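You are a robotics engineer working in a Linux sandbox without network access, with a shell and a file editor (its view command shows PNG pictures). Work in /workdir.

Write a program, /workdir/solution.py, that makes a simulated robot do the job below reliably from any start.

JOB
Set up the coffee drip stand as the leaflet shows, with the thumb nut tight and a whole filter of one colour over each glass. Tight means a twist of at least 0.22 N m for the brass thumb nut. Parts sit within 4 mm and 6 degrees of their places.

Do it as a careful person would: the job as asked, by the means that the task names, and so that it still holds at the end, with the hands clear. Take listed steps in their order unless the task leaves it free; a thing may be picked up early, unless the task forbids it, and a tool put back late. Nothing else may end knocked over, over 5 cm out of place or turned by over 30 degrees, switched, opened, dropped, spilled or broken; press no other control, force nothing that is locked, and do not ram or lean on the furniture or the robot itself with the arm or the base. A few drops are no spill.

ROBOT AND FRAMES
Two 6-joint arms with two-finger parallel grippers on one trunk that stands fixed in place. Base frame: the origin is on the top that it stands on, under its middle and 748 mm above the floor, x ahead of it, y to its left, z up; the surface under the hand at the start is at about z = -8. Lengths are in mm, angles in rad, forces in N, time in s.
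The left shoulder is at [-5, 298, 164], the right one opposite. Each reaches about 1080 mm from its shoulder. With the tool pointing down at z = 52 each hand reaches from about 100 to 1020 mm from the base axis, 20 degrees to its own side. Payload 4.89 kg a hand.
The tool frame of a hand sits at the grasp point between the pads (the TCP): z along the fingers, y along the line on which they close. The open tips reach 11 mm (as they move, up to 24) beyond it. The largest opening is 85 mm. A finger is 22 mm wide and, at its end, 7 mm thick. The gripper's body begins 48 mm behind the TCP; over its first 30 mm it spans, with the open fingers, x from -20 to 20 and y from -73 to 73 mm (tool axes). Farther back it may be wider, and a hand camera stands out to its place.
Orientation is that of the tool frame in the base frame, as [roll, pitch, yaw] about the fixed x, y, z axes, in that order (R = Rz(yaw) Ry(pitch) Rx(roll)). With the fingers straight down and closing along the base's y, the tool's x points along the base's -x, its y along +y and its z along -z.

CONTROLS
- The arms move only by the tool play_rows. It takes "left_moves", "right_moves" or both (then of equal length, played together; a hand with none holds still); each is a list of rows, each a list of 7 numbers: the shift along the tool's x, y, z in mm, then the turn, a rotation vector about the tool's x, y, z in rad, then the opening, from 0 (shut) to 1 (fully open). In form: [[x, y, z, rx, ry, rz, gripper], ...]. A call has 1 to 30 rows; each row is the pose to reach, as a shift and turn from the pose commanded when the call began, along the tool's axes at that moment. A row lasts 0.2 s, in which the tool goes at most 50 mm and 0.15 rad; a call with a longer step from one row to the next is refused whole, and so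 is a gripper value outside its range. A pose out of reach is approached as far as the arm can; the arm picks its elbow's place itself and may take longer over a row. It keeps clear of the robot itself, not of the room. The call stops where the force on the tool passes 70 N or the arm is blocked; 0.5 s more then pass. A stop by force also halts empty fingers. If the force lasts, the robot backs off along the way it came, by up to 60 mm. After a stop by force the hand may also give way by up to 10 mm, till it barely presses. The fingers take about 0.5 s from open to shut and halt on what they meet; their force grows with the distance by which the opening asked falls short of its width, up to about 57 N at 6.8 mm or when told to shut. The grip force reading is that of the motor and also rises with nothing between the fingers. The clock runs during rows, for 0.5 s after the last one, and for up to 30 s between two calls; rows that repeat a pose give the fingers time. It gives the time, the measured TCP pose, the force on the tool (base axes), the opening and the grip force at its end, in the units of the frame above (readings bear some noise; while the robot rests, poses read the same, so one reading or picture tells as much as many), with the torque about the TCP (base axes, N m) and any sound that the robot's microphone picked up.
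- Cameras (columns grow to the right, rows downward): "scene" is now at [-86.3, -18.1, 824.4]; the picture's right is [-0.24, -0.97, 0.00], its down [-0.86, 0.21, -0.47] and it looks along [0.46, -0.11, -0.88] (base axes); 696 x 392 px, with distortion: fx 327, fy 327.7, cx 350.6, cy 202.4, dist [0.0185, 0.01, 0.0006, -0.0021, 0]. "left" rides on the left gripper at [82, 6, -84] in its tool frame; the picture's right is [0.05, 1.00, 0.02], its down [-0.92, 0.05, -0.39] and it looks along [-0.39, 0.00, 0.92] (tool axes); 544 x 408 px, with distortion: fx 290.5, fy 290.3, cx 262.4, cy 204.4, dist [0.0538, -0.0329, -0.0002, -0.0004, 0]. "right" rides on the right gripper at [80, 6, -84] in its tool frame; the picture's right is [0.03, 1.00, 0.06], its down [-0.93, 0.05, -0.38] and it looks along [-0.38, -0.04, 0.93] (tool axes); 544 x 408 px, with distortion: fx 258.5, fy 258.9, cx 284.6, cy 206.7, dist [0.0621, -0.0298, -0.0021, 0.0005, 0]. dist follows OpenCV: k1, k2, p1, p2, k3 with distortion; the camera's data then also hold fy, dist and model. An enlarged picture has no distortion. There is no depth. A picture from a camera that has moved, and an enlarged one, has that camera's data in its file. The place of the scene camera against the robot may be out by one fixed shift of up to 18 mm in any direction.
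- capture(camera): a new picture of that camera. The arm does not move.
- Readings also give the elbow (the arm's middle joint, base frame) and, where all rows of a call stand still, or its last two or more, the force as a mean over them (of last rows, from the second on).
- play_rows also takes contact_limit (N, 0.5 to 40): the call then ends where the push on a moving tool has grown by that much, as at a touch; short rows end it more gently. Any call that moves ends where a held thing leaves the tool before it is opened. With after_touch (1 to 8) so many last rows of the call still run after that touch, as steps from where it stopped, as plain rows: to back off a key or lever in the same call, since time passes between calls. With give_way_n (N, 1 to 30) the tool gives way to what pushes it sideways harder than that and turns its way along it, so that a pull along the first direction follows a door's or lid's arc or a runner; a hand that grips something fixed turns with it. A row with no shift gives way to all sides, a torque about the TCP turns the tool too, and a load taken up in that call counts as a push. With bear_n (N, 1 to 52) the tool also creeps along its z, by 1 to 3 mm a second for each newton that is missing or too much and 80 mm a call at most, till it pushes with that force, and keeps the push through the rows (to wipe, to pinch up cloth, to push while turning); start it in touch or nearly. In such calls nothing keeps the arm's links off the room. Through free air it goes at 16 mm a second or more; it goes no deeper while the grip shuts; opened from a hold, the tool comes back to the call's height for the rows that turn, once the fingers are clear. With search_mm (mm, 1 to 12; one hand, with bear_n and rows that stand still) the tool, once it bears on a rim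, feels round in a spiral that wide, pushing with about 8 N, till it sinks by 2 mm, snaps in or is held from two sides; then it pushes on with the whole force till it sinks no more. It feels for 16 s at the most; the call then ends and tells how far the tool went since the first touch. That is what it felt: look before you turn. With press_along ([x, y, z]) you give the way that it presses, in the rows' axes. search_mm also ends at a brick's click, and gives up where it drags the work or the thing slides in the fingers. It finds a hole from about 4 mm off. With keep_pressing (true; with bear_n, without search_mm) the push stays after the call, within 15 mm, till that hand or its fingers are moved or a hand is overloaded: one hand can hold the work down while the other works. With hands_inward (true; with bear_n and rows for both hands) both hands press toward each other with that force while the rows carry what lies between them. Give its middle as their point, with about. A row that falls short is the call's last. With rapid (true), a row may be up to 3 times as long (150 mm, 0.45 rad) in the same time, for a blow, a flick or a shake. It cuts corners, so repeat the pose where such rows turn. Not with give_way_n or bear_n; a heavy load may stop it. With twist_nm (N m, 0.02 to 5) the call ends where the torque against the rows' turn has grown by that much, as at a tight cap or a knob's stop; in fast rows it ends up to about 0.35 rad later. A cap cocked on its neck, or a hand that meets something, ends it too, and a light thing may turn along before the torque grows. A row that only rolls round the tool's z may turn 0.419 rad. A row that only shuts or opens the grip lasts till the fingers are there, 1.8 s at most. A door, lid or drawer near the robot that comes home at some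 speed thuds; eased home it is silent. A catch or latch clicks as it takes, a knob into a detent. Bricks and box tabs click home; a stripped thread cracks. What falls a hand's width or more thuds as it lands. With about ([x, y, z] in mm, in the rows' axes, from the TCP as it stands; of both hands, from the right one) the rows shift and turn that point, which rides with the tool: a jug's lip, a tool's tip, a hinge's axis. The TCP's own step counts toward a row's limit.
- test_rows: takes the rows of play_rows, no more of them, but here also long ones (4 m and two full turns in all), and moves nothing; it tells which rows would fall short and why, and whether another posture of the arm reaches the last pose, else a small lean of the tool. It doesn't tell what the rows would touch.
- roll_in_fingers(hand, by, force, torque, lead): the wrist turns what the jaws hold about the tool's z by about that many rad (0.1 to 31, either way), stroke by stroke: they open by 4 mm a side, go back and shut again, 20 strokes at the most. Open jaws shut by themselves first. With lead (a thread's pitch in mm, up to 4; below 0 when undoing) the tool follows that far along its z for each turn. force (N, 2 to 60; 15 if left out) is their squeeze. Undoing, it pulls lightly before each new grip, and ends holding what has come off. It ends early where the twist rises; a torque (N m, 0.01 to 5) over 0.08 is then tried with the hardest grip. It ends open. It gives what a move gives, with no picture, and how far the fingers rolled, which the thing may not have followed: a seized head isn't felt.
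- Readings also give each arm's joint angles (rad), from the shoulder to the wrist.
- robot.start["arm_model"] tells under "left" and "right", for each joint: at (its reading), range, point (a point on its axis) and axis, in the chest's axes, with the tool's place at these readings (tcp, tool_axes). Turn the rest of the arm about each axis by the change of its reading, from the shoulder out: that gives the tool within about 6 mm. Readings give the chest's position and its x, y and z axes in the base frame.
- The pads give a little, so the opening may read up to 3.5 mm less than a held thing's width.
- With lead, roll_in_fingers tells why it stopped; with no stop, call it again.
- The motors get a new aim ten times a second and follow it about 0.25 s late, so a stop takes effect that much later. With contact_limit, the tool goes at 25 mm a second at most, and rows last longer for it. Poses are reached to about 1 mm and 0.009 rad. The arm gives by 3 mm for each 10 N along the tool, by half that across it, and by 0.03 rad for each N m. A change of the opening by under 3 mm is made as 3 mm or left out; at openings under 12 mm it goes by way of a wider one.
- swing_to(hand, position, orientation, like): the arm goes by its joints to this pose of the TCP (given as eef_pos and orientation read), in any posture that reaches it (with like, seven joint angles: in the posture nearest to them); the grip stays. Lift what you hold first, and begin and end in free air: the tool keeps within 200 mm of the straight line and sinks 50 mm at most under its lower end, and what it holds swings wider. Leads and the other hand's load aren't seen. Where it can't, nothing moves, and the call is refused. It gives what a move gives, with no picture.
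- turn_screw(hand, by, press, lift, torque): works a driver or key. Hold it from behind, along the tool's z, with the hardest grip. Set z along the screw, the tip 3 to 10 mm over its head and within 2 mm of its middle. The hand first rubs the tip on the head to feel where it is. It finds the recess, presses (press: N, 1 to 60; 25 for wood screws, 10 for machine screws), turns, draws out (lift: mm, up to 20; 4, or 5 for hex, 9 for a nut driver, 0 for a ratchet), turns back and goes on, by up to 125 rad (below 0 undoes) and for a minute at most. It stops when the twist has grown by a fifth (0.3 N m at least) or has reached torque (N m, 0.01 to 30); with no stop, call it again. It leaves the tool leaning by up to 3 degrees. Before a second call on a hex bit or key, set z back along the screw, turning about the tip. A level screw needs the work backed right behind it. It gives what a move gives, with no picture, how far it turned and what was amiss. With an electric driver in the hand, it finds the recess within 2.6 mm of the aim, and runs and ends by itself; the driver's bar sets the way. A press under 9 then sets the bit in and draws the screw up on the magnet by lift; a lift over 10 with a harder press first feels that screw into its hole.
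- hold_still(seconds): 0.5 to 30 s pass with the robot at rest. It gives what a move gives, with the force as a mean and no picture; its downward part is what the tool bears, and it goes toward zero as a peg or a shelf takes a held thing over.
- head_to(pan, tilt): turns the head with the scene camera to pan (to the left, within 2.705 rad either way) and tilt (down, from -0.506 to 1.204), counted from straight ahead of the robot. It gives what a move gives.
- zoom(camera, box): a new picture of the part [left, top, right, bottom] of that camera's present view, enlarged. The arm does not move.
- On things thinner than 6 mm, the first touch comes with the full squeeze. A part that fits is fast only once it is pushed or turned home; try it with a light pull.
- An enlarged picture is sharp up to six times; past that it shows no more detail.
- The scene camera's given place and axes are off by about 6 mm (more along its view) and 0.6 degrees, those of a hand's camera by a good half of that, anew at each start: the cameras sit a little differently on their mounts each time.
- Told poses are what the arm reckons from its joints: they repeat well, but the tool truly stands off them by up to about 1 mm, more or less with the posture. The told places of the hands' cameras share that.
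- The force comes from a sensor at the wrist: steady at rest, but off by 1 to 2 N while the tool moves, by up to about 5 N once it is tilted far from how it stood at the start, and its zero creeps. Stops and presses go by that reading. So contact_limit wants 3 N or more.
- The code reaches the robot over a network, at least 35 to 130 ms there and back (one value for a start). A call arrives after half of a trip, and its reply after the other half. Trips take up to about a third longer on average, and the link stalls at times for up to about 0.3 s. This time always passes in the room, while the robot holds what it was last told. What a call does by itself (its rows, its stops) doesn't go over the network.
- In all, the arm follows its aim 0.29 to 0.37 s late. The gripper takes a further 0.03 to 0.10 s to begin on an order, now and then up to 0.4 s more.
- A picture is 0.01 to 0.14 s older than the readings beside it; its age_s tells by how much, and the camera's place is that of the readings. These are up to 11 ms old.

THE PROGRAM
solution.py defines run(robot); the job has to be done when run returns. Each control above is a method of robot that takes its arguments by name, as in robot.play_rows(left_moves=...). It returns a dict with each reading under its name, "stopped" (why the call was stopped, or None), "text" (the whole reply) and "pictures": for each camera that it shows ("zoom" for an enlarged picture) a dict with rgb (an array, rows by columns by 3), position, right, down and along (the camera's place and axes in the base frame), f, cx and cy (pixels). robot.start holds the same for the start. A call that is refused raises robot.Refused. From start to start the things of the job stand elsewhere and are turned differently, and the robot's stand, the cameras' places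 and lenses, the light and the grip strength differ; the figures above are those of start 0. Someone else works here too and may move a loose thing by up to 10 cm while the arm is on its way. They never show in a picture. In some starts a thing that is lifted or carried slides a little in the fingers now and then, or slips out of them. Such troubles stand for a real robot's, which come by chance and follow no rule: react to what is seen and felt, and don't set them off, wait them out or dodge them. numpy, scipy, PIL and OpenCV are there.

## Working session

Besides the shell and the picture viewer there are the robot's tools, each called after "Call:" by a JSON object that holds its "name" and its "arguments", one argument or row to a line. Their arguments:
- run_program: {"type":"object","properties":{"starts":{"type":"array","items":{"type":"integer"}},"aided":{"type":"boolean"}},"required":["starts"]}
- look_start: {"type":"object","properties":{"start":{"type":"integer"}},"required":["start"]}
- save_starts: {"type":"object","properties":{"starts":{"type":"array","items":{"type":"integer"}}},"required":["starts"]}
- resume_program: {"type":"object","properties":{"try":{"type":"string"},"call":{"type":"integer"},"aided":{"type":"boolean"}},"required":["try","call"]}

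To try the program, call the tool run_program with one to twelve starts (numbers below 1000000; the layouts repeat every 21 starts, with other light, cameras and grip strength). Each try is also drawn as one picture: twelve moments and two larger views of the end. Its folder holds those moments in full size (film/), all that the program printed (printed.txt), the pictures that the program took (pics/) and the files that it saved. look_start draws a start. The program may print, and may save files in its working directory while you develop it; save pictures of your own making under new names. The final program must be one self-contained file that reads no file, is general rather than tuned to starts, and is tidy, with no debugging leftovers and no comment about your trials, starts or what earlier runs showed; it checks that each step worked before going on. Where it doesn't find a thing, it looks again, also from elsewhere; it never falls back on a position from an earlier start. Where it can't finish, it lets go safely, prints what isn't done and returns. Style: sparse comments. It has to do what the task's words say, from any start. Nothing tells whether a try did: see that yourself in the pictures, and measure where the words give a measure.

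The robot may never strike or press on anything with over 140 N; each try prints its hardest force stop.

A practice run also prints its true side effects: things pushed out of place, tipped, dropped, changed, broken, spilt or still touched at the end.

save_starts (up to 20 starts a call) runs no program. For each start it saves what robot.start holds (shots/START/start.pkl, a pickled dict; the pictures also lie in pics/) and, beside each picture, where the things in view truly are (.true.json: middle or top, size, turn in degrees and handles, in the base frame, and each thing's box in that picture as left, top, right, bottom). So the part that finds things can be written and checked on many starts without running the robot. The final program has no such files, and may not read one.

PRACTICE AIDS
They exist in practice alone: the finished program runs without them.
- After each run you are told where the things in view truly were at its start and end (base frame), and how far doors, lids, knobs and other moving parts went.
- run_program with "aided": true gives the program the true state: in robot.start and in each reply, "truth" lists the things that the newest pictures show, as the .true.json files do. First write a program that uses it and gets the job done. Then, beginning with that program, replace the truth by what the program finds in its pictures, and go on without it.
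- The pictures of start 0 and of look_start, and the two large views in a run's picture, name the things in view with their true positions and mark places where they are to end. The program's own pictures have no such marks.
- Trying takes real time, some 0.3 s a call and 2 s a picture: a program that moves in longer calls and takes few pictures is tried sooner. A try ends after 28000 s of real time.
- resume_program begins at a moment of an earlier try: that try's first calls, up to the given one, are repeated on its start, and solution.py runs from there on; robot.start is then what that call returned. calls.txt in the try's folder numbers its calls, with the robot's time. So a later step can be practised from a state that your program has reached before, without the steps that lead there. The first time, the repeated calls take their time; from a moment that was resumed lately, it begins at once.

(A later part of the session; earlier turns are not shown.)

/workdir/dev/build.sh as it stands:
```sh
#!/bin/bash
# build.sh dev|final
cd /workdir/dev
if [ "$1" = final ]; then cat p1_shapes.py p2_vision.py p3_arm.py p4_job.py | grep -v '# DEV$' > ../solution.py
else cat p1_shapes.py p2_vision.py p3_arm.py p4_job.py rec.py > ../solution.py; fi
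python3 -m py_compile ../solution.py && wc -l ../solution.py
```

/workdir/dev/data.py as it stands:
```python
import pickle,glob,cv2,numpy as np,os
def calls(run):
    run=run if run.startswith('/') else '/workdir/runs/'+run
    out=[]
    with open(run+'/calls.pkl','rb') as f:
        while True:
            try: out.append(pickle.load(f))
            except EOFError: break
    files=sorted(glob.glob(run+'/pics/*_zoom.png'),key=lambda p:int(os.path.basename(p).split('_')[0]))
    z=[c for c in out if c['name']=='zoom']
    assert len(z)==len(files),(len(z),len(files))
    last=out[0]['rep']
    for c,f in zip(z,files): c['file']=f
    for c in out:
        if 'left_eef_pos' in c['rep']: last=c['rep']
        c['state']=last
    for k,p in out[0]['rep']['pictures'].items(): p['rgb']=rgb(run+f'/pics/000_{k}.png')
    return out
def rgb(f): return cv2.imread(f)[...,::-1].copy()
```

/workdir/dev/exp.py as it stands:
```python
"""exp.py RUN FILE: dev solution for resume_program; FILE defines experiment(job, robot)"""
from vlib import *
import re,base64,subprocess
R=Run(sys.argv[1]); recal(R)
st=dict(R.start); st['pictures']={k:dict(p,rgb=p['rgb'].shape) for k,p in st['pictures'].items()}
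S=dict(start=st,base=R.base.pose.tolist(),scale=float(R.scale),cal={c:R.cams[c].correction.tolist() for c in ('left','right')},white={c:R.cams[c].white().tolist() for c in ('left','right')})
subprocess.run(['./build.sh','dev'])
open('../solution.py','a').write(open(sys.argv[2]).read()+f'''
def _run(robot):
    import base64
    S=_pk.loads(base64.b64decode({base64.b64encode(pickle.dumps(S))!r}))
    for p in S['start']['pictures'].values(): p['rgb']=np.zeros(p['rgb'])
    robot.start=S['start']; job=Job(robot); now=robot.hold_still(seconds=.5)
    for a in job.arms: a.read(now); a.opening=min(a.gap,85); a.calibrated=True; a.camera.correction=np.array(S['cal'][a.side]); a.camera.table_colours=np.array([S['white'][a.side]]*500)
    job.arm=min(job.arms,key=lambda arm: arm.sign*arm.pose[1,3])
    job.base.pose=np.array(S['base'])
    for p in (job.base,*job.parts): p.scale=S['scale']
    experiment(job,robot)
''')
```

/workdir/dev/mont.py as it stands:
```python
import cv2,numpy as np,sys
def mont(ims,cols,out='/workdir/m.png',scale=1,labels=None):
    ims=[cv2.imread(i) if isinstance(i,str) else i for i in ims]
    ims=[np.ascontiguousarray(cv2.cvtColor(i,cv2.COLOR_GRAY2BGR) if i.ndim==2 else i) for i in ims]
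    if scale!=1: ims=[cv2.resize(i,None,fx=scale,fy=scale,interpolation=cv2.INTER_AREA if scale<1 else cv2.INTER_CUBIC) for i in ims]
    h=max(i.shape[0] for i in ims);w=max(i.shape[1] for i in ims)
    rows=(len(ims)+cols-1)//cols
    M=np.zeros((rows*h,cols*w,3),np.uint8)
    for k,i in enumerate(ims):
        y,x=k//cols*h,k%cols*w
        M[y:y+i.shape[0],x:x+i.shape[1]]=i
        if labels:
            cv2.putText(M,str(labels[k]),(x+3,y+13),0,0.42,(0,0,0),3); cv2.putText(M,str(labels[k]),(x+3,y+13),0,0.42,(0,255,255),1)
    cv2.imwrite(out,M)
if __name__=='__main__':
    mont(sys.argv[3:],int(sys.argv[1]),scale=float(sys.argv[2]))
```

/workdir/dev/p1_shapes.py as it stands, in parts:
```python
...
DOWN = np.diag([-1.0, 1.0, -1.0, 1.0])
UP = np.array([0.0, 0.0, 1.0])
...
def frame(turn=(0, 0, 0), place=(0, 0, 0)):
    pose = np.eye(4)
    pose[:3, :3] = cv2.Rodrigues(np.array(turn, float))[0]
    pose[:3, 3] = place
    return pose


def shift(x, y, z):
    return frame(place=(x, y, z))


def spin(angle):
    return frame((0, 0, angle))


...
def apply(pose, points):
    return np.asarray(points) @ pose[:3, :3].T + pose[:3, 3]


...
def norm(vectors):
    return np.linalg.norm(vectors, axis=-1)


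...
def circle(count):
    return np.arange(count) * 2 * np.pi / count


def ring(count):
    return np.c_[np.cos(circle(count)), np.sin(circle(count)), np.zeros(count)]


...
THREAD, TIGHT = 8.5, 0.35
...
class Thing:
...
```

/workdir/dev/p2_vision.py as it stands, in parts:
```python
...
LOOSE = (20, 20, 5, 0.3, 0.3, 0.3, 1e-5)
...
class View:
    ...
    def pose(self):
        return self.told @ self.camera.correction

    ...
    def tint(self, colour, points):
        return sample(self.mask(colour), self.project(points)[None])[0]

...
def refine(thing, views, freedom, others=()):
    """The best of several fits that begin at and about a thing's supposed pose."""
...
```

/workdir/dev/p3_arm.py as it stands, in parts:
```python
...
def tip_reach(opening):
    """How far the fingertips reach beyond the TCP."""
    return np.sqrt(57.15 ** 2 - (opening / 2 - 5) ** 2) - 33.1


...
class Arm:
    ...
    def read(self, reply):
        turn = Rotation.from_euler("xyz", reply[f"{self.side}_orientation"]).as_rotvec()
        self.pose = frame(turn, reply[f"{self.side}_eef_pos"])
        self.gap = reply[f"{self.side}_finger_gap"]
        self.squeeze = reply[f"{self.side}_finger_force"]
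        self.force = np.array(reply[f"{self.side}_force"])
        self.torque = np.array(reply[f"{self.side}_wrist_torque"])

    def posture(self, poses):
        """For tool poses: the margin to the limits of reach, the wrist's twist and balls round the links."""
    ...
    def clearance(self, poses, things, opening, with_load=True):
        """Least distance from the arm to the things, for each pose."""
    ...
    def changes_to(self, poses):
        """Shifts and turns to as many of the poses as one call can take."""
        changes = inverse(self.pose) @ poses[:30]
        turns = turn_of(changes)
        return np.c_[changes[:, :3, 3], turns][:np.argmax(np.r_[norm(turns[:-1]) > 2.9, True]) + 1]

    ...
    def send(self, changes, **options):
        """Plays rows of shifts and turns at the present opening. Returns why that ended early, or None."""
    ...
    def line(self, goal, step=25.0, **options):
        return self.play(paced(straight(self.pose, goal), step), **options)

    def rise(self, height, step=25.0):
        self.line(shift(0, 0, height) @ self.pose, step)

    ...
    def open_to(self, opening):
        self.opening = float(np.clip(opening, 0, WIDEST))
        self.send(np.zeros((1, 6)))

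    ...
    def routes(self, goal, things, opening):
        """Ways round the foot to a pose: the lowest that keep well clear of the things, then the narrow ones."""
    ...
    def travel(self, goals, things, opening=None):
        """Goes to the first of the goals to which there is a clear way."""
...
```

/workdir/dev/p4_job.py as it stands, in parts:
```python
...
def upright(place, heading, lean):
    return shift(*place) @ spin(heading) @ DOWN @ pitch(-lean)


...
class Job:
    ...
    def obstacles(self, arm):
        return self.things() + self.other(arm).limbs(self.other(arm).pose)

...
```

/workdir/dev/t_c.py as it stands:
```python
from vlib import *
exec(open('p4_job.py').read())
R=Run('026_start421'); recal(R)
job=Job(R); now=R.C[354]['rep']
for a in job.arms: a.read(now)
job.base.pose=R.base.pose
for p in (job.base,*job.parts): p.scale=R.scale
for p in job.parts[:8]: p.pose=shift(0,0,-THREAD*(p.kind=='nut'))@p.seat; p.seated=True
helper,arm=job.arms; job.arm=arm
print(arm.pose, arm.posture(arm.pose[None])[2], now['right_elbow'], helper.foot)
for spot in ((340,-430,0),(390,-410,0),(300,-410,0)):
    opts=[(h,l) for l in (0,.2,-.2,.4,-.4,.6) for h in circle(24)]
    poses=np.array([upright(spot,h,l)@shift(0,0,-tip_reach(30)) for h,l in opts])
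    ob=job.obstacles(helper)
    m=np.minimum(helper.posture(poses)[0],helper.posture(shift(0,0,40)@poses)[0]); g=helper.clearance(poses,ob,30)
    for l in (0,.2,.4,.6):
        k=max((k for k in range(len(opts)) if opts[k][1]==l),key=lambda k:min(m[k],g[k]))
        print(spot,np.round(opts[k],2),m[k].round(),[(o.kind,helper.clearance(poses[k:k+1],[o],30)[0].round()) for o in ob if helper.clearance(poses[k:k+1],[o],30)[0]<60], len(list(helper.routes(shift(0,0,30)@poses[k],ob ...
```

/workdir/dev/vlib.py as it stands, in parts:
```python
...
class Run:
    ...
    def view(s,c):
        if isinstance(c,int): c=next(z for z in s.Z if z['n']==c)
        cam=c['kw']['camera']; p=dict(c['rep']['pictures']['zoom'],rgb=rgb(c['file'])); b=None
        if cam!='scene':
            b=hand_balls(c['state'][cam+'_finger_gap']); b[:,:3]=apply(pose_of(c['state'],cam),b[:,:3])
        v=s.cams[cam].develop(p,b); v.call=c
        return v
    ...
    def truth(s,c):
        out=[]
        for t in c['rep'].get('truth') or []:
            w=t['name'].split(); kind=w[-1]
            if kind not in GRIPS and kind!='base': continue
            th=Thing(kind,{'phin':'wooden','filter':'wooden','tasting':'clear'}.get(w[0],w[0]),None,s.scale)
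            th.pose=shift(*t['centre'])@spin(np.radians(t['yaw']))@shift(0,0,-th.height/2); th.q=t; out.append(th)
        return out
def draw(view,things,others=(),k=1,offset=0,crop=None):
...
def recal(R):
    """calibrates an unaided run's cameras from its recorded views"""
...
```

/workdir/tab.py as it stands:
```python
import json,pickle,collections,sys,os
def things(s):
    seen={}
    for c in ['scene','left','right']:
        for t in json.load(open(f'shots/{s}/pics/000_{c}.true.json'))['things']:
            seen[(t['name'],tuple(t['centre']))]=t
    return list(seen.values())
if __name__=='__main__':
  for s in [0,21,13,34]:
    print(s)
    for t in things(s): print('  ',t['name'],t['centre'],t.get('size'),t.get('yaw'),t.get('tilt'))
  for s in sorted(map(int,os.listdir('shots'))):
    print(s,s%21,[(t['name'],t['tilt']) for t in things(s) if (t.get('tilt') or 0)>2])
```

```bash
cd /workdir/dev; grep leaflet ../runs/026_start421/out.txt; python3 - <<'E'
s=open('t_c.py').read()
s=s[:s.index('for spot in')]+'''
job.fixtures.append(Thing('leaflet',pose=shift(670,-83,0)@spin(np.radians(9.5))@shift(-96,0,0)))
ob=job.obstacles(helper)
for spot in ((340,-400,0),(390,-400,0),(400,-430,0),(360,-370,0)):
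    opts=[(h,l) for l in (0,.1,.2,.3,.4,.5,.6,.8) for h in circle(24)]
    poses=np.array([upright(spot,h,l)@shift(0,0,-tip_reach(0)) for h,l in opts])
    m=np.minimum(helper.posture(poses)[0],helper.posture(shift(0,0,40)@poses)[0]); g=helper.clearance(poses,ob,0)
    for k in np.argsort(-np.minimum(m,g))[:5]:
        rs=list(helper.routes(shift(0,0,30)@poses[k],ob,85))
        print(spot,np.round(opts[k],2),m[k].round(),[(o.kind,int(helper.clearance(poses[k:k+1],[o],30)[0])) for o in ob if helper.clearance(poses[k:k+1],[o],30)[0]<30], [int(helper.clearance(r,ob,0).min()) for r in rs])
'''
open('t_c.py','w').write(s)
E
python3 t_c.py
```

```text
leaflet 0.96 -1.0 [561. -97.]
[[  -0.26    0.96   -0.    330.4 ]
 [   0.96    0.26    0.09 -683.  ]
 [   0.08    0.02   -1.     40.  ]
 [   0.      0.      0.      1.  ]] [[[ 291.05 -612.59  289.11]
  [ 168.39 -666.55  289.11]
  [ 148.03 -620.26  349.03]
  [ 127.67 -573.97  408.94]
  [  97.13 -504.54  498.81]
  [  66.59 -435.11  588.68]
  [ 189.25 -381.15  588.68]
  [ 182.56 -365.95  164.  ]]] [72.9, -431.9, 588.9] [ 59.9 420.1 164. ]
(340, -400, 0) [3.4 0.3] 17.0 [('link', 26)] []
(340, -400, 0) [3.67 0.5 ] 45.0 [('glass', 17), ('bridge', 22), ('chamber', 16)] []
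(340, -400, 0) [3.67 0.4 ] 43.0 [('glass', 21), ('bridge', 16), ('saucer', 27)] []
(340, -400, 0) [3.67 0.3 ] 39.0 [('glass', 27), ('bridge', 15), ('saucer', 23), ('chamber', 28), ('link', 26)] []
(340, -400, 0) [3.4 0.4] 13.0 [] []
(390, -400, 0) [3.67 0.4 ] 19.0 [('bridge', 24), ('saucer', 29), ('chamber', 17)] []
(390, -400, 0) [3.67 0.3 ] 17.0 [('bridge', 20), ('saucer', 28)] []
(390, -400, 0) [3.67 0.2 ] 15.0 [('bridge', 20), ('saucer', 25)] [17, 17]
(390, -400, 0) [3.67 0.1 ] 12.0 [('bridge', 23), ('saucer', 26), ('link', 21)] [13, 13]
(390, -400, 0) [4.97 0.2 ] 63.0 [('chamber', 20), ('link', 8)] []
(400, -430, 0) [4.71 0.2 ] 28.0 [('bridge', 16), ('saucer', 21), ('chamber', 11), ('link', 14)] []
(400, -430, 0) [4.19 0.2 ] 10.0 [('glass', 25), ('bridge', 8), ('saucer', 14), ('chamber', 19)] [8, 8]
(400, -430, 0) [3.93 0.4 ] 17.0 [('bridge', 23), ('chamber', 8)] []
(400, -430, 0) [4.71 0.3 ] 52.0 [('glass', 23), ('bridge', 11), ('saucer', 20), ('chamber', 24), ('chamber', 7), ('link', 24)] []
(400, -430, 0) [3.93 0.3 ] 7.0 [('bridge', 22), ('chamber', 25)] []
(360, -370, 0) [3.14 0.2 ] 25.0 [('link', 27)] []
(360, -370, 0) [3.4 0.4] 30.0 [('glass', 24), ('bridge', 18), ('saucer', 20), ('chamber', 24)] []
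(360, -370, 0) [3.14 0.3 ] 14.0 [('bridge', 29)] [22, 22]
(360, -370, 0) [3.4 0.3] 35.0 [('glass', 24), ('bridge', 13), ('saucer', 21)] [10]
(360, -370, 0) [3.4 0.2] 40.0 [('glass', 28), ('bridge', 12), ('saucer', 18), ('link', 29)] []
```

```bash
cd /workdir; cat > dev/x1.py <<'E'
def experiment(job, robot):
    arm=job.arms[1]; arm.opening=8.9; helper=job.arms[0]
    for p in job.parts[:8]: p.pose=shift(0,0,-THREAD*(p.kind=='nut'))@p.seat; p.seated=True
    job.fixtures.append(Thing('leaflet',pose=shift(670,-83,0)@spin(np.radians(9.5))@shift(-96,0,0)))
    def show(what):
        robot.capture(camera='right')
        print(what, arm.pose[:3,3].round(1), 'F',arm.force,arm.torque,'gap',arm.gap,arm.squeeze,[(robot.truth[n]['centre'],robot.truth[n]['yaw'],robot.truth[n]['tilt']) for n in ('green phin press','navy parts tray') if n in robot.truth])
    arm.open_to(30); arm.rise(60)
    show('start')
    inward=np.array([-.087,.996,0]); c=np.array(robot.truth['green phin press']['centre'])*(1,1,0)+(0,0,-1)
    p=shift(*c)@shift(0,0,11)@spin(np.arctan2(inward[1],inward[0])-np.pi/2)@DOWN@frame((-0.087,0,0))@shift(0,0,-tip_reach(13))
    arm.travel([shift(0,0,40)@p],[],30)
    arm.line(p,4,contact_limit=5); arm.open_to(0); show('grip')
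    qs=[upright((350,-380,3),3.14,l)@shift(0,0,-tip_reach(0)) for l in (.3,.2,.1,0)]
    helper.travel([shift(0,0,25)@q for q in qs],job.obstacles(helper),30)
    helper.line(shift(0,0,-25)@helper.pose,4,contact_limit=5); helper.open_to(0); print(helper.pose,helper.gap)
    for d in range(3,40,3):
        arm.send(arm.changes_to(np.array([shift(*inward*3)@arm.pose]*2))); show(f'in{d}')
        if norm(arm.force)>60: break
    arm.line(shift(0,0,15)@arm.pose,4,contact_limit=8); show('up')
E
cd dev; python3 exp.py 026_start421 x1.py
```

```text
1461 ../solution.py
```

Call:
{"name": "resume_program", "arguments": {
  "try": "026_start421",
  "call": 354,
  "aided": true
}}

```text
start 421: the program ran to its end; ended at 563 s after 42 calls; force stops 0; side effects: phs tray b is still touched; phs press green is still touched; phs tray b does not stay where it was left; phs press green does not stay where it was left; picture: runs/033_start421/film.png
truly, at the start (base frame, mm): phin stand base middle [442.0, -184.0, 64.0], turned -79.0 degrees; filter bridge middle [221.0, -195.0, 1.0], turned 28.0 degrees; red phin saucer middle [244.0, 15.0, 9.0], turned 131.0 degrees; red phin chamber middle [241.0, 247.0, 24.0], turned -101.0 degrees; red phin press middle [340.0, 96.0, 12.0], turned -55.0 degrees; red phin lid middle [263.0, 114.0, 13.0], turned -47.0 degrees; tasting glass middle [338.0, 204.0, 37.0], turned -48.0 degrees; green phin saucer middle [363.0, -438.0, 8.0], turned -161.0 degrees; green phin chamber middle [232.0, -501.0, 20.0], turned 169.0 degrees; green phin press middle [331.0, -680.0, 11.0], turned 148.0 degrees; tasting glass middle [417.0, -634.0, 37.0], turned -111.0 degrees; brass thumb nut middle [271.0, 177.0, 7.0],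 turned 121.0 degrees; yellow t-shirt middle [612.0, 333.0, 41.0], its own corners (two of the hem, then the upper outer ends) [[686.0, 288.0, -4.0], [657.0, 348.0, -5.0], [587.0, 443.0, -5.0], [689.0, 370.0, -5.0]], the middle of its top edge [614.0, 389.0, 66.0], 12% lying open; drip stand leaflet middle [670.0, -83.0, 127.0], turned -81.0 degrees; slate parts tray middle [290.0, 133.0, 1.0], turned -90.0 degrees
truly, at the end (base frame, mm): phin stand base middle [442.0, -184.0, 64.0], turned -79.0 degrees; filter bridge middle [442.0, -184.0, 116.0], turned 102.0 degrees; red phin saucer middle [426.0, -105.0, 125.0], turned 109.0 degrees; red phin chamber middle [427.0, -105.0, 150.0], turned -129.0 degrees; tasting glass middle [426.0, -106.0, 51.0], turned -81.0 degrees; green phin saucer middle [458.0, -263.0, 125.0], turned -122.0 degrees; green phin chamber middle [459.0, -263.0, 150.0], turned -102.0 degrees; green phin press middle [326.0, -660.0, 33.0], turned 147.0 degrees; tasting glass middle [458.0, -263.0, 51.0], turned -115.0 degrees; brass thumb nut middle [442.0, -184.0, 130.0], turned 96.0 degrees; navy parts tray middle [353.0, -520.0, 12.0], turned -86.0 degrees; teal shorts middle [713.0, -596.0, 28.0], its own corners (two of the hem, then the upper outer ends) [[667.0, -591.0, -4.0], [690.0, -719.0, -4.0], [794.0, -706.0, 0.0], [803.0, -556.0, -4.0]], the middle of its top edge [742.0, -669.0, -4.0], 18% lying open; drip stand leaflet middle [670.0, -83.0, 127.0], turned -81.0 degrees
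```

```bash
cd /workdir; cat runs/033_start421/out.txt
```

```text
start [ 330.3 -682.6   99.8] F [ 0.1  0.7 -0.2] [-0.1   0.04  0.  ] gap 29.4 0.0 [([330.0, -681.0, 11.0], 148.0, 5), ([354.0, -534.0, 1.0], -85.0, 0)]
grip [ 330.3 -683.3   33.9] F [0.5 2.  1.1] [-0.59  0.07  0.01] gap 12.8 86.6 [([330.0, -681.0, 11.0], 149.0, 5), ([353.0, -534.0, 4.0], -84.0, 1)]
[[   0.99839197    0.05598498    0.00889662  354.5       ]
 [   0.05596847   -0.99843034    0.00209389 -379.6       ]
 [   0.00899988   -0.00159259   -0.99995823   28.7       ]
 [   0.            0.            0.            1.        ]] 4.5
in3 [ 328.6 -680.8   33.4] F [-5.9 -2.6  0.3] [-0.33  0.19 -0.04] gap 12.8 86.8 [([329.0, -679.0, 11.0], 148.0, 4), ([354.0, -533.0, 3.0], -85.0, 1)]
in6 [ 327.8 -679.6   34.7] F [-6.  -6.8  0.1] [-0.37  0.24 -0.04] gap 12.8 86.6 [([328.0, -678.0, 12.0], 148.0, 4), ([354.0, -532.0, 3.0], -85.0, 1)]
in9 [ 327.6 -677.8   34.6] F [ -6.  -11.4   0.5] [-0.92  0.29 -0.07] gap 12.8 86.4 [([328.0, -676.0, 12.0], 148.0, 4), ([354.0, -530.0, 3.0], -85.0, 0)]
in12 [ 327.9 -676.5   35.2] F [ -6.9 -14.8   0.2] [-0.65  0.18 -0.06] gap 12.8 86.0 [([328.0, -675.0, 13.0], 148.0, 4), ([354.0, -529.0, 3.0], -85.0, 0)]
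in15 [ 327.4 -675.1   35.4] F [ -6.5 -17.5   0.6] [-0.99  0.28 -0.07] gap 12.8 86.6 [([328.0, -674.0, 13.0], 148.0, 4), ([354.0, -528.0, 3.0], -85.0, 0)]
in18 [ 326.9 -673.1   36.2] F [ -6.9 -23.   -1.2] [-0.72  0.25 -0.09] gap 12.8 86.5 [([327.0, -672.0, 14.0], 148.0, 3), ([354.0, -527.0, 3.0], -86.0, 0)]
in21 [ 326.9 -671.6   36.9] F [ -7.2 -26.9  -1.3] [-0.81  0.24 -0.1 ] gap 12.8 87.1 [([327.0, -670.0, 15.0], 148.0, 3), ([354.0, -525.0, 3.0], -86.0, 1)]
in24 [ 326.7 -669.4   37.6] F [ -7.6 -31.1  -1.8] [-1.12  0.23 -0.09] gap 12.8 86.5 [([327.0, -668.0, 15.0], 148.0, 3), ([354.0, -524.0, 3.0], -86.0, 1)]
in27 [ 326.4 -667.5   37.9] F [ -7.4 -34.8  -0.8] [-1.06  0.31 -0.09] gap 12.8 87.2 [([327.0, -667.0, 16.0], 148.0, 3), ([354.0, -523.0, 3.0], -86.0, 1)]
in30 [ 325.8 -666.3   38.6] F [ -7.7 -37.9  -0.6] [-1.12  0.34 -0.1 ] gap 12.8 86.7 [([326.0, -665.0, 16.0], 148.0, 3), ([354.0, -522.0, 4.0], -86.0, 1)]
in33 [ 325.9 -664.3   38.6] F [ -8.4 -42.8  -0.8] [-1.16  0.25 -0.11] gap 12.8 86.8 [([326.0, -663.0, 17.0], 147.0, 2), ([354.0, -520.0, 4.0], -86.0, 1)]
in36 [ 326.  -662.6   39.9] F [ -9.  -45.9  -1. ] [-1.17  0.25 -0.13] gap 12.8 86.9 [([326.0, -662.0, 18.0], 147.0, 2), ([354.0, -519.0, 4.0], -86.0, 1)]
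in39 [ 325.3 -660.8   40.3] F [ -8.4 -49.6  -0.2] [-1.26  0.33 -0.17] gap 12.8 86.6 [([326.0, -660.0, 18.0], 147.0, 2), ([353.0, -518.0, 4.0], -86.0, 1)]
up [ 325.6 -660.7   55.8] F [ -8.6 -43.1  -0.9] [-1.83  0.3  -0.1 ] gap 12.8 86.5 [([326.0, -660.0, 33.0], 147.0, 0), ([353.0, -520.0, 12.0], -86.0, 4)]
```

```bash
cd /workdir; python3 - <<'E'
s=open('dev/x1.py').read()
a=s.index('    for d in range')
s=s[:a]+'''    for d in range(45):
        f=-arm.force@inward
        arm.send(arm.changes_to(np.array([shift(*inward*np.clip((48-f)/4,0,5))@arm.pose]*4))); show(f'in{d} {robot.t}')
        if f>25 and -arm.force@inward<f/2: break
    helper.open_to(30); helper.rise(20)
    arm.line(shift(0,0,15)@arm.pose,4,contact_limit=8); show('up')
'''
open('dev/x1.py','w').write(s)
E
cd dev; python3 exp.py 026_start421 x1.py
```

```text
1461 ../solution.py
```

Call:
{"name": "resume_program", "arguments": {
  "try": "026_start421",
  "call": 354,
  "aided": true
}}

```text
start 421: the program ran to its end; ended at 614 s after 100 calls; force stops 0; side effects: none; picture: runs/034_start421/film.png
truly, at the start (base frame, mm): phin stand base middle [442.0, -184.0, 64.0], turned -79.0 degrees; filter bridge middle [221.0, -195.0, 1.0], turned 28.0 degrees; red phin saucer middle [244.0, 15.0, 9.0], turned 131.0 degrees; red phin chamber middle [241.0, 247.0, 24.0], turned -101.0 degrees; red phin press middle [340.0, 96.0, 12.0], turned -55.0 degrees; red phin lid middle [263.0, 114.0, 13.0], turned -47.0 degrees; tasting glass middle [338.0, 204.0, 37.0], turned -48.0 degrees; green phin saucer middle [363.0, -438.0, 8.0], turned -161.0 degrees; green phin chamber middle [232.0, -501.0, 20.0], turned 169.0 degrees; green phin press middle [331.0, -680.0,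 11.0], turned 148.0 degrees; tasting glass middle [417.0, -634.0, 37.0], turned -111.0 degrees; brass thumb nut middle [271.0, 177.0, 7.0], turned 121.0 degrees; yellow t-shirt middle [612.0, 333.0, 41.0], its own corners (two of the hem, then the upper outer ends) [[686.0, 288.0, -4.0], [657.0, 348.0, -5.0], [587.0, 443.0, -5.0], [689.0, 370.0, -5.0]], the middle of its top edge [614.0, 389.0, 66.0], 12% lying open; drip stand leaflet middle [670.0, -83.0, 127.0], turned -81.0 degrees; slate parts tray middle [290.0, 133.0, 1.0], turned -90.0 degrees
truly, at the end (base frame, mm): phin stand base middle [442.0, -184.0, 64.0], turned -79.0 degrees; filter bridge middle [442.0, -184.0, 116.0], turned 102.0 degrees; red phin saucer middle [426.0, -105.0, 125.0], turned 109.0 degrees; red phin chamber middle [427.0, -105.0, 150.0], turned -129.0 degrees; tasting glass middle [426.0, -106.0, 51.0], turned -81.0 degrees; green phin saucer middle [458.0, -263.0, 125.0], turned -122.0 degrees; green phin chamber middle [459.0, -263.0, 150.0], turned -102.0 degrees; green phin press middle [298.0, -660.0, 12.0], turned 138.0 degrees; tasting glass middle [458.0, -263.0, 51.0], turned -115.0 degrees; brass thumb nut middle [442.0, -184.0, 130.0], turned 96.0 degrees; navy parts tray middle [334.0, -534.0, 1.0], turned -90.0 degrees; teal shorts middle [713.0, -596.0, 28.0], its own corners (two of the hem, then the upper outer ends) [[667.0, -591.0, -4.0], [690.0, -719.0, -4.0], [794.0, -706.0, 0.0], [803.0, -556.0, -4.0]], the middle of its top edge [742.0, -669.0, -4.0], 18% lying open; drip stand leaflet middle [670.0, -83.0, 127.0], turned -81.0 degrees
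```

```bash
cd /workdir; cat runs/034_start421/out.txt | sed 's/gap.*\[(\[/ /' | cut -c1-190
```

```text
start [ 330.3 -682.6   99.8] F [ 0.1  0.7 -0.2] [-0.1   0.04  0.  ]  330.0, -681.0, 11.0], 148.0, 5), ([354.0, -534.0, 1.0], -85.0, 0)]
grip [ 330.3 -682.8   34. ] F [-0.1  1.3  2.1] [-0.14  0.08  0.  ]  330.0, -681.0, 11.0], 149.0, 4), ([353.0, -534.0, 2.0], -84.0, 1)]
[[   0.9939446     0.05362955   -0.09590618  353.3       ]
 [   0.05372524   -0.9985545    -0.00158608 -379.9       ]
 [  -0.09585261   -0.0035761    -0.99538911   27.3       ]
 [   0.            0.            0.            1.        ]] 4.5
in0 547.4 [ 328.4 -680.3   34.4] F [-5.6 -2.9  0.1] [-0.68  0.23 -0.05]  328.0, -679.0, 12.0], 148.0, 4), ([354.0, -532.0, 3.0], -85.0, 0)]
in1 549.0 [ 327.6 -677.2   34.7] F [ -6.2 -11.2   0.2] [-0.79  0.26 -0.07]  327.0, -676.0, 12.0], 148.0, 4), ([354.0, -530.0, 2.0], -85.0, 0)]
in2 550.5 [ 327.2 -674.5   35.6] F [ -7.3 -18.5  -2. ] [-0.93  0.15 -0.08]  327.0, -673.0, 14.0], 148.0, 3), ([353.0, -528.0, 3.0], -85.0, 0)]
in3 552.1 [ 326.9 -672.3   37.1] F [ -4.8 -22.4  -5.5] [-2.62  0.42 -0.01]  326.0, -671.0, 16.0], 148.0, 3), ([353.0, -525.0, 3.0], -86.0, 1)]
in4 553.7 [ 326.8 -669.1   37.8] F [ -6.9 -31.7  -0.2] [-1.04  0.26 -0.01]  326.0, -668.0, 17.0], 147.0, 2), ([353.0, -523.0, 4.0], -86.0, 1)]
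in5 555.2 [ 326.4 -666.6   38.8] F [ -7.3 -37.5  -0.4] [-1.16  0.11 -0.06]  326.0, -666.0, 18.0], 147.0, 2), ([353.0, -521.0, 4.0], -86.0, 1)]
in6 556.8 [ 326.1 -665.8   39.4] F [ -8.5 -43.4  -1.6] [-1.86 -0.01 -0.01]  325.0, -665.0, 18.0], 147.0, 4), ([353.0, -521.0, 4.0], -86.0, 1)]
in7 558.4 [ 326.2 -664.1   39.6] F [ -8.3 -42.8   0. ] [-1.19  0.08 -0.06]  325.0, -663.0, 19.0], 147.0, 2), ([353.0, -520.0, 5.0], -86.0, 1)]
in8 560.0 [ 325.8 -663.2   40.1] F [ -7.9 -42.9   0. ] [-1.21  0.11 -0.06]  325.0, -663.0, 19.0], 147.0, 2), ([353.0, -520.0, 5.0], -86.0, 2)]
in9 561.5 [ 326.2 -661.9   40.5] F [ -8.3 -46.2   0.3] [-1.1   0.1  -0.11]  325.0, -661.0, 20.0], 147.0, 2), ([353.0, -520.0, 5.0], -86.0, 2)]
in10 563.1 [ 326.3 -661.2   40.3] F [ -8.1 -45.    0.4] [-1.03  0.03 -0.15]  325.0, -661.0, 19.0], 147.0, 2), ([353.0, -520.0, 5.0], -86.0, 2)]
in11 564.7 [ 325.9 -660.4   40.4] F [ -8.4 -46.2   2.3] [-0.5   0.03  0.01]  325.0, -660.0, 21.0], 146.0, 3), ([353.0, -519.0, 6.0], -87.0, 2)]
in12 566.2 [ 325.9 -660.1   40.4] F [ -8.1 -44.2   2.1] [-0.68  0.21 -0.1 ]  325.0, -659.0, 21.0], 146.0, 3), ([353.0, -519.0, 6.0], -87.0, 2)]
in13 567.8 [ 325.6 -659.8   41. ] F [ -7.9 -48.    3.2] [-0.5   0.27  0.04]  324.0, -659.0, 22.0], 145.0, 3), ([353.0, -518.0, 6.0], -87.0, 2)]
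in14 569.4 [ 325.5 -659.4   40.5] F [ -7.8 -52.9   0.4] [-1.26  0.38  0.07]  324.0, -659.0, 21.0], 145.0, 3), ([352.0, -518.0, 6.0], -87.0, 2)]
in15 571.0 [ 325.7 -659.2   40.5] F [ -7.2 -49.    2.7] [-0.46  0.4   0.  ]  323.0, -658.0, 22.0], 144.0, 3), ([352.0, -518.0, 6.0], -87.0, 2)]
in16 572.5 [ 325.8 -659.1   41.2] F [ -7.6 -48.8   1.8] [-0.89  0.17 -0.06]  323.0, -659.0, 23.0], 144.0, 3), ([352.0, -519.0, 7.0], -87.0, 2)]
in17 574.1 [ 325.7 -659.    41.1] F [ -7.4 -49.5   2.8] [-0.49  0.2  -0.19]  324.0, -658.0, 23.0], 143.0, 3), ([352.0, -518.0, 7.0], -87.0, 2)]
in18 575.7 [ 325.8 -659.    41. ] F [ -7.1 -49.    2.4] [-0.52  0.17 -0.22]  324.0, -658.0, 24.0], 143.0, 3), ([352.0, -518.0, 8.0], -87.0, 3)]
in19 577.3 [ 325.8 -658.9   40.9] F [ -7.5 -48.5   2.6] [-0.49  0.06 -0.26]  325.0, -658.0, 24.0], 143.0, 2), ([352.0, -518.0, 8.0], -87.0, 3)]
in20 578.8 [ 325.7 -658.9   41. ] F [ -7.8 -44.6   3.5] [-0.1  -0.14 -0.32]  325.0, -658.0, 25.0], 143.0, 2), ([352.0, -518.0, 8.0], -86.0, 3)]
in21 580.4 [ 325.8 -658.4   40.9] F [ -7.  -48.8   2.4] [-0.55  0.18 -0.27]  325.0, -658.0, 25.0], 143.0, 2), ([352.0, -518.0, 8.0], -86.0, 3)]
in22 582.0 [ 325.8 -658.3   41.1] F [ -7.5 -47.1   3.2] [-0.33 -0.03 -0.32]  326.0, -658.0, 25.0], 142.0, 2), ([352.0, -518.0, 8.0], -86.0, 3)]
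in23 583.5 [ 325.8 -658.3   41.1] F [ -8.3 -47.8   2.5] [-0.51 -0.09 -0.33]  326.0, -658.0, 25.0], 142.0, 2), ([353.0, -518.0, 8.0], -86.0, 3)]
in24 585.1 [ 326.  -657.9   40.9] F [ -7.5 -52.4   0.2] [-0.99  0.08 -0.34]  326.0, -657.0, 25.0], 142.0, 2), ([353.0, -518.0, 8.0], -86.0, 3)]
in25 586.7 [ 326.  -658.    41.1] F [ -7.1 -48.8   2.8] [-0.28  0.12 -0.41]  327.0, -657.0, 25.0], 142.0, 2), ([353.0, -518.0, 8.0], -86.0, 3)]
in26 588.3 [ 326.  -657.8   40.9] F [ -7.4 -51.1   2.1] [-0.51  0.26 -0.35]  327.0, -657.0, 25.0], 142.0, 2), ([353.0, -518.0, 8.0], -86.0, 3)]
in27 589.8 [ 326. -658.   41.] F [ -7.6 -48.9   1.9] [-0.66  0.1  -0.35]  327.0, -657.0, 25.0], 142.0, 2), ([353.0, -518.0, 8.0], -86.0, 3)]
in28 591.4 [ 326.  -657.9   40.9] F [ -7.3 -50.6   2.4] [-0.46  0.11 -0.38]  328.0, -657.0, 25.0], 142.0, 2), ([353.0, -518.0, 8.0], -86.0, 3)]
in29 593.0 [ 326.  -657.8   41. ] F [ -7.9 -47.5   1.8] [-0.55 -0.01 -0.4 ]  328.0, -657.0, 25.0], 141.0, 2), ([353.0, -518.0, 8.0], -86.0, 3)]
in30 594.6 [ 326.  -658.    41.2] F [ -7.5 -48.3   2.9] [-0.32  0.07 -0.41]  328.0, -657.0, 25.0], 141.0, 2), ([353.0, -518.0, 8.0], -86.0, 3)]
in31 596.1 [ 325.9 -657.5   40.8] F [ -8.2 -43.5   4. ] [ 0.07 -0.13 -0.35]  328.0, -657.0, 25.0], 141.0, 2), ([353.0, -518.0, 8.0], -86.0, 3)]
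in32 597.7 [ 325.7 -656.9   41.4] F [ -7.8 -52.8   2.5] [-0.62  0.07 -0.42]  328.0, -656.0, 26.0], 141.0, 2), ([353.0, -517.0, 8.0], -86.0, 3)]
in33 599.3 [ 325.7 -656.8   41.4] F [ -8.1 -52.9   2.7] [-0.62  0.15 -0.42]  328.0, -656.0, 26.0], 141.0, 2), ([354.0, -517.0, 8.0], -86.0, 3)]
in34 600.9 [ 325.7 -656.8   41.3] F [ -7.9 -52.8   2.1] [-0.64  0.12 -0.42]  329.0, -656.0, 26.0], 140.0, 2), ([354.0, -517.0, 8.0], -86.0, 3)]
in35 602.4 [ 325.8 -656.8   41.5] F [ -8.1 -52.9   1.9] [-0.98  0.1  -0.44]  329.0, -656.0, 26.0], 140.0, 2), ([354.0, -517.0, 8.0], -86.0, 3)]
in36 604.0 [ 325.6 -656.4   41.5] F [ -8.2 -50.8   3.2] [-0.55  0.21 -0.29]  328.0, -656.0, 26.0], 141.0, 2), ([353.0, -517.0, 8.0], -86.0, 3)]
in37 605.6 [ 325.4 -655.8   41.4] F [ -8.6 -49.2   3.7] [-0.49  0.16 -0.32]  328.0, -655.0, 26.0], 141.0, 2), ([353.0, -518.0, 8.0], -86.0, 3)]
in38 607.2 [ 325.6 -655.9   41.5] F [ -6.8 -50.8   4.2] [-0.49  0.62 -0.3 ]  327.0, -655.0, 25.0], 141.0, 2), ([353.0, -519.0, 8.0], -86.0, 3)]
in39 608.8 [ 325.6 -653.9   40.6] F [ -7.3 -41.9   1.5] [-0.72  0.07  0.35]  317.0, -654.0, 25.0], 139.0, 3), ([347.0, -520.0, 7.0], -88.0, 2)]
in40 609.5 [ 326.6 -637.9   35.8] F [0.4 0.1 0.2] [-0.02  0.07  0.  ]  299.0, -672.0, 18.0], 140.0, 24), ([334.0, -534.0, 2.0], -90.0, 0)]
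up [ 326.2 -637.7   50.7] F [0.1 1.3 0. ] [-0.19  0.03 -0.01]  298.0, -660.0, 12.0], 138.0, 0), ([334.0, -534.0, 1.0], -90.0, 0)]
```

```bash
cd /workdir/dev; cat > t_d.py <<'E'
from data import *
import collections
np.set_printoptions(precision=1,suppress=True,linewidth=200)
W=collections.defaultdict(list)
for d in sorted(glob.glob('/workdir/runs/026_*')+glob.glob('/workdir/runs/020_*')):
    C=[c for c in calls(d) if c['name']=='play_rows']
    for i,c in enumerate(C[:-1]):
        if c['stack'][1:3]==['open_to','pick'] and 'rise' in C[i+1]['stack']:
            h='left' if 'left_moves' in c['kw'] else 'right'
            F=[np.array(C[k]['rep'][h+'_force'])[2] for k in (i-2,i-1,i,i+1)]
            W[c['tag'].split()[1]].append((F[0]-F[3],F[1]-F[3]))
for k,v in W.items():
    v=np.array(v); print(k,np.sort(v[:,0])); print('   ',np.sort(v[:,1]))
c=calls('027_start421') if 0 else None
E
python3 t_d.py; python3 - <<'E'
import pickle
f=open('/workdir/runs/027_start421/calls.pkl','rb')
for i in range(3): c=pickle.load(f)
print(c['name'],{k:v for k,v in c['rep'].items() if k not in('truth','text')})
E
```

```text
glass [0.4 0.8 1.  1.  1.  1.2 1.2 1.3 1.4 1.4 1.4 1.5 1.5 1.6 1.6 1.6 1.7 1.8 2.  2.  2.  2.3 2.3 2.4 2.4 2.5 2.6 2.6 2.8 2.9 2.9]
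    [0.2 0.4 1.1 1.1 1.2 1.3 1.3 1.4 1.4 1.4 1.4 1.6 1.7 1.9 1.9 2.  2.1 2.1 2.1 2.1 2.2 2.3 2.4 2.4 2.4 2.5 2.5 2.6 2.9 3.1 3.1]
nut [0.  0.6 0.8 0.8 0.8 0.9 0.9 1.1 1.2 1.2 1.3 1.4 1.4 1.5 1.5 1.6 2. ]
    [-0.3  0.6  0.7  0.8  0.8  1.   1.   1.1  1.1  1.4  1.4  1.5  1.5  1.6  1.7  2.9  5.3]
saucer [0.  0.1 0.1 0.2 0.3 0.3 0.4 0.4 0.5 0.7 0.7 0.7 0.8 0.8 0.8 0.9 1.  1.  1.  1.  1.1 1.1 1.1 1.1 1.2 1.2 1.2 1.3 1.4 1.6]
    [0.  0.3 0.4 0.4 0.4 0.5 0.5 0.6 0.6 0.6 0.6 0.6 0.7 0.9 1.  1.  1.  1.  1.  1.1 1.1 1.1 1.1 1.2 1.3 1.4 1.4 1.5 1.7 2. ]
chamber [-0.6 -0.1  0.4  0.4  0.4  0.4  0.4  0.5  0.6  0.6  0.7  0.7  0.7  0.8  0.8  0.8  0.8  0.8  0.8  0.9  1.   1.   1.1  1.2  1.2  1.2  1.3  1.4  1.5  1.6  1.7]
    [0.1 0.1 0.5 0.5 0.5 0.5 0.6 0.6 0.7 0.8 0.8 0.8 0.8 0.8 0.9 1.  1.  1.  1.  1.1 1.2 1.2 1.2 1.3 1.3 1.4 1.5 1.6 1.6 1.7 1.9]
press [-0.4 -0.4 -0.4 -0.3 -0.1  0.1  0.1  0.3  0.4  0.5  0.5  0.6  0.6  0.6  0.6  0.7  0.7  0.7  0.8  0.8  0.9  0.9  1.   1.   1.2  1.3  1.5  2.5  2.7]
    [-0.4  0.1  0.2  0.3  0.4  0.4  0.4  0.4  0.5  0.6  0.6  0.6  0.6  0.7  0.7  0.8  0.9  0.9  0.9  0.9  1.   1.1  1.1  1.1  1.2  1.4  1.5  2.4  2.9]
bridge [0.6 0.7 0.8 0.9 1.1 1.3 1.4 1.4 1.5 1.5 1.6 1.7 1.7 2. ]
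    [0.4 0.8 1.  1.2 1.2 1.3 1.5 1.5 1.6 1.6 1.7 1.8 1.8 1.9]
lid [-0.2  0.   0.1  0.1  0.3  0.4  0.4  0.4  0.5  0.6  0.6  0.6  0.6  0.6  0.7  0.7  0.8  0.8  1.   1.   1.1  1.1  1.2  1.2  1.2  1.3]
    [-0.3 -0.3 -0.1 -0.1 -0.1  0.2  0.4  0.4  0.4  0.6  0.7  0.7  0.8  0.9  0.9  1.   1.   1.   1.   1.1  1.3  1.5  1.5  1.6  1.7  1.7]
hold_still {'stopped': None, 't': 520.1, 'left_eef_pos': [224.2, 913.7, 340.1], 'left_orientation': [3.141, 0.007, -2.194], 'left_force': [1.2, -0.8, 0.4], 'left_mean force': [0.97, -0.57, 0.22], 'left_wrist_torque': [0.15, 0.17, 0.01], 'left_finger_gap': 85.1, 'left_finger_force': 0.0, 'left_joint angles': [-1.511, 0.021, 0.0, 1.569, 1.595, 1.567, -0.564], 'left_elbow': [67.8, 429.0, 589.1], 'right_eef_pos': [330.3, -682.8, 39.9], 'right_orientation': [3.123, -0.084, 1.838], 'right_force': [-0.1, 0.4, 0.9], 'right_mean force': [-0.06, 0.62, 0.97], 'right_wrist_torque': [-0.07, -0.01, 0.04], 'right_finger_gap': 13.1, 'right_finger_force': 32.3, 'right_joint angles': [-1.157, 0.038, 0.0, 2.402, 2.36, 1.539, 0.147], 'right_elbow': [73.0, -432.0, 588.8], 'chest position': [-0.1, 0.1, 164.0], 'chest axes': [[1.0, 0.0, 0.0], [0.0, 1.0, 0.0], [0.0, 0.0, 1.0]], 'head pan, tilt': [0.002, 1.152], 'pictures': {}}
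```

```bash
cd /workdir; python3 - <<'E'
from tab import *
for s in range(21):
    T=things(s)+(things(s+21) if s<19 else [])
    sc=[t['size'][0]/260 for t in T if 'base' in t['name']][0]
    print(s,round(sc,2),{(t['name'][:5],*[round(x/sc) for x in t['size']]) for t in T if 'tray' in t['name']})
E
cd dev; cat > t_d.py <<'E'
from vlib import *
import re
ims=[];labs=[]
for d in sorted(glob.glob('/workdir/runs/026_*')+glob.glob('/workdir/runs/020_*')+glob.glob('/workdir/runs/015_*')):
    R=Run(os.path.basename(d))
    out=open(d+'/out.txt').read()
    M=re.findall(r'(\d+) t=\d+ (\w+) press #\d\n  inspect \w+ press (\S+) \[(.*?)\] tilt (\d+)',out)
    if not M: continue
    recal(R)
    for n,col,sc,p,tilt in M:
        c=next(z for z in R.Z if z['n']>int(n) and 'inspect' in z['stack']); v=R.view(c)
        t=Thing('press',col,None,R.scale); t.pose=shift(*np.array(p.split(),float))@shift(0,0,-t.height/2)
        if int(tilt)>30: continue
        s,t=refine(t,[v],LOOSE)
        res=[]
        for r in (17,19,20.5):
            pts=apply(t.pose,t.scale*(r*ring(60)+2.7*UP)); x=v.tint(col,pts)
            res+=[int((x<-.1).sum()),int((x<.1).sum())]
        print(R.name,col,round(s,2),res,flush=True)
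        ims.append(draw(v,[t],crop=160)); labs.append(res)
mont(ims,8,labels=labs)
E
time python3 t_d.py
```

```text
0 1.07 {('slate', 290, 168, 11)}
1 1.03 {('slate', 302, 169, 13), ('navy ', 302, 169, 13)}
2 1.01 set()
3 1.04 {('slate', 335, 154, 11), ('navy ', 335, 154, 11)}
4 1.0 {('navy ', 341, 160, 12)}
5 1.02 {('navy ', 329, 158, 11)}
6 0.96 {('slate', 320, 175, 13), ('navy ', 320, 175, 13)}
7 0.98 {('navy ', 317, 171, 11)}
8 0.94 {('slate', 360, 180, 13)}
9 0.92 {('slate', 387, 197, 12), ('navy ', 387, 197, 12)}
10 1.08 {('navy ', 309, 155, 11)}
11 0.98 {('slate', 323, 162, 12), ('navy ', 323, 162, 12)}
12 0.94 {('navy ', 370, 173, 12)}
13 1.03 {('navy ', 327, 168, 11)}
14 0.99 {('navy ', 341, 182, 12), ('slate', 341, 182, 12)}
15 1.07 {('slate', 314, 159, 12), ('navy ', 314, 159, 12)}
16 0.92 {('slate', 342, 184, 14)}
17 0.92 {('slate', 381, 194, 13), ('navy ', 381, 194, 13)}
18 1.01 {('navy ', 309, 169, 12)}
19 0.99 {('navy ', 311, 170, 12)}
20 1.07 {('navy ', 296, 160, 12), ('slate', 296, 160, 12)}
015_start15 green 0.93 [0, 0, 0, 0, 0, 0]
015_start15 red 0.93 [0, 0, 0, 0, 0, 0]
015_start19 green 0.9 [0, 0, 0, 0, 0, 0]
015_start19 red 0.94 [0, 0, 0, 0, 0, 0]
015_start20 green 0.94 [0, 0, 0, 0, 0, 0]
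015_start20 red 0.93 [0, 0, 0, 0, 0, 0]
015_start3 green 0.9 [0, 0, 0, 0, 0, 0]
015_start3 red 0.94 [0, 0, 0, 0, 0, 0]
020_start118 green 0.94 [0, 0, 0, 0, 0, 0]
020_start15 green 0.92 [0, 0, 0, 0, 0, 0]
020_start15 red 0.93 [0, 0, 0, 0, 0, 0]
020_start6 green 0.92 [0, 0, 0, 0, 0, 0]
020_start6 red 0.94 [0, 0, 0, 0, 0, 0]
026_start420 green 0.92 [0, 0, 0, 0, 0, 0]
026_start420 red 0.94 [0, 0, 0, 0, 0, 0]
026_start421 green 0.82 [8, 8, 7, 7, 6, 6]
026_start421 green 0.81 [9, 9, 7, 7, 6, 6]
026_start422 green 0.94 [0, 0, 0, 0, 0, 0]
026_start422 red 0.93 [0, 0, 0, 0, 0, 0]
026_start424 green 0.94 [0, 0, 0, 0, 0, 0]
026_start424 red 0.94 [0, 0, 0, 0, 0, 0]
026_start425 green 0.93 [0, 0, 0, 0, 0, 0]
026_start425 red 0.93 [0, 0, 0, 0, 0, 0]
026_start428 green 0.92 [0, 0, 0, 0, 0, 0]
026_start428 red 0.92 [0, 0, 0, 0, 0, 0]
026_start429 green 0.93 [0, 0, 0, 0, 0, 0]
026_start429 red 0.93 [0, 0, 0, 0, 0, 0]
026_start430 green 0.93 [0, 0, 0, 0, 0, 0]
026_start430 red 0.94 [0, 0, 0, 0, 0, 0]
026_start431 green 0.91 [0, 0, 0, 0, 0, 0]
026_start431 red 0.93 [0, 0, 0, 0, 0, 0]
026_start432 green 0.93 [0, 0, 0, 0, 0, 0]
026_start432 red 0.94 [0, 0, 0, 0, 0, 0]
026_start434 green 0.91 [0, 0, 0, 0, 0, 0]
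026_start434 red 0.91 [0, 0, 0, 0, 0, 0]
026_start436 green 0.91 [0, 0, 0, 0, 0, 0]
026_start436 red 0.93 [0, 0, 0, 0, 0, 0]
real	0m47.559s
user	0m45.750s
sys	0m1.366s
```

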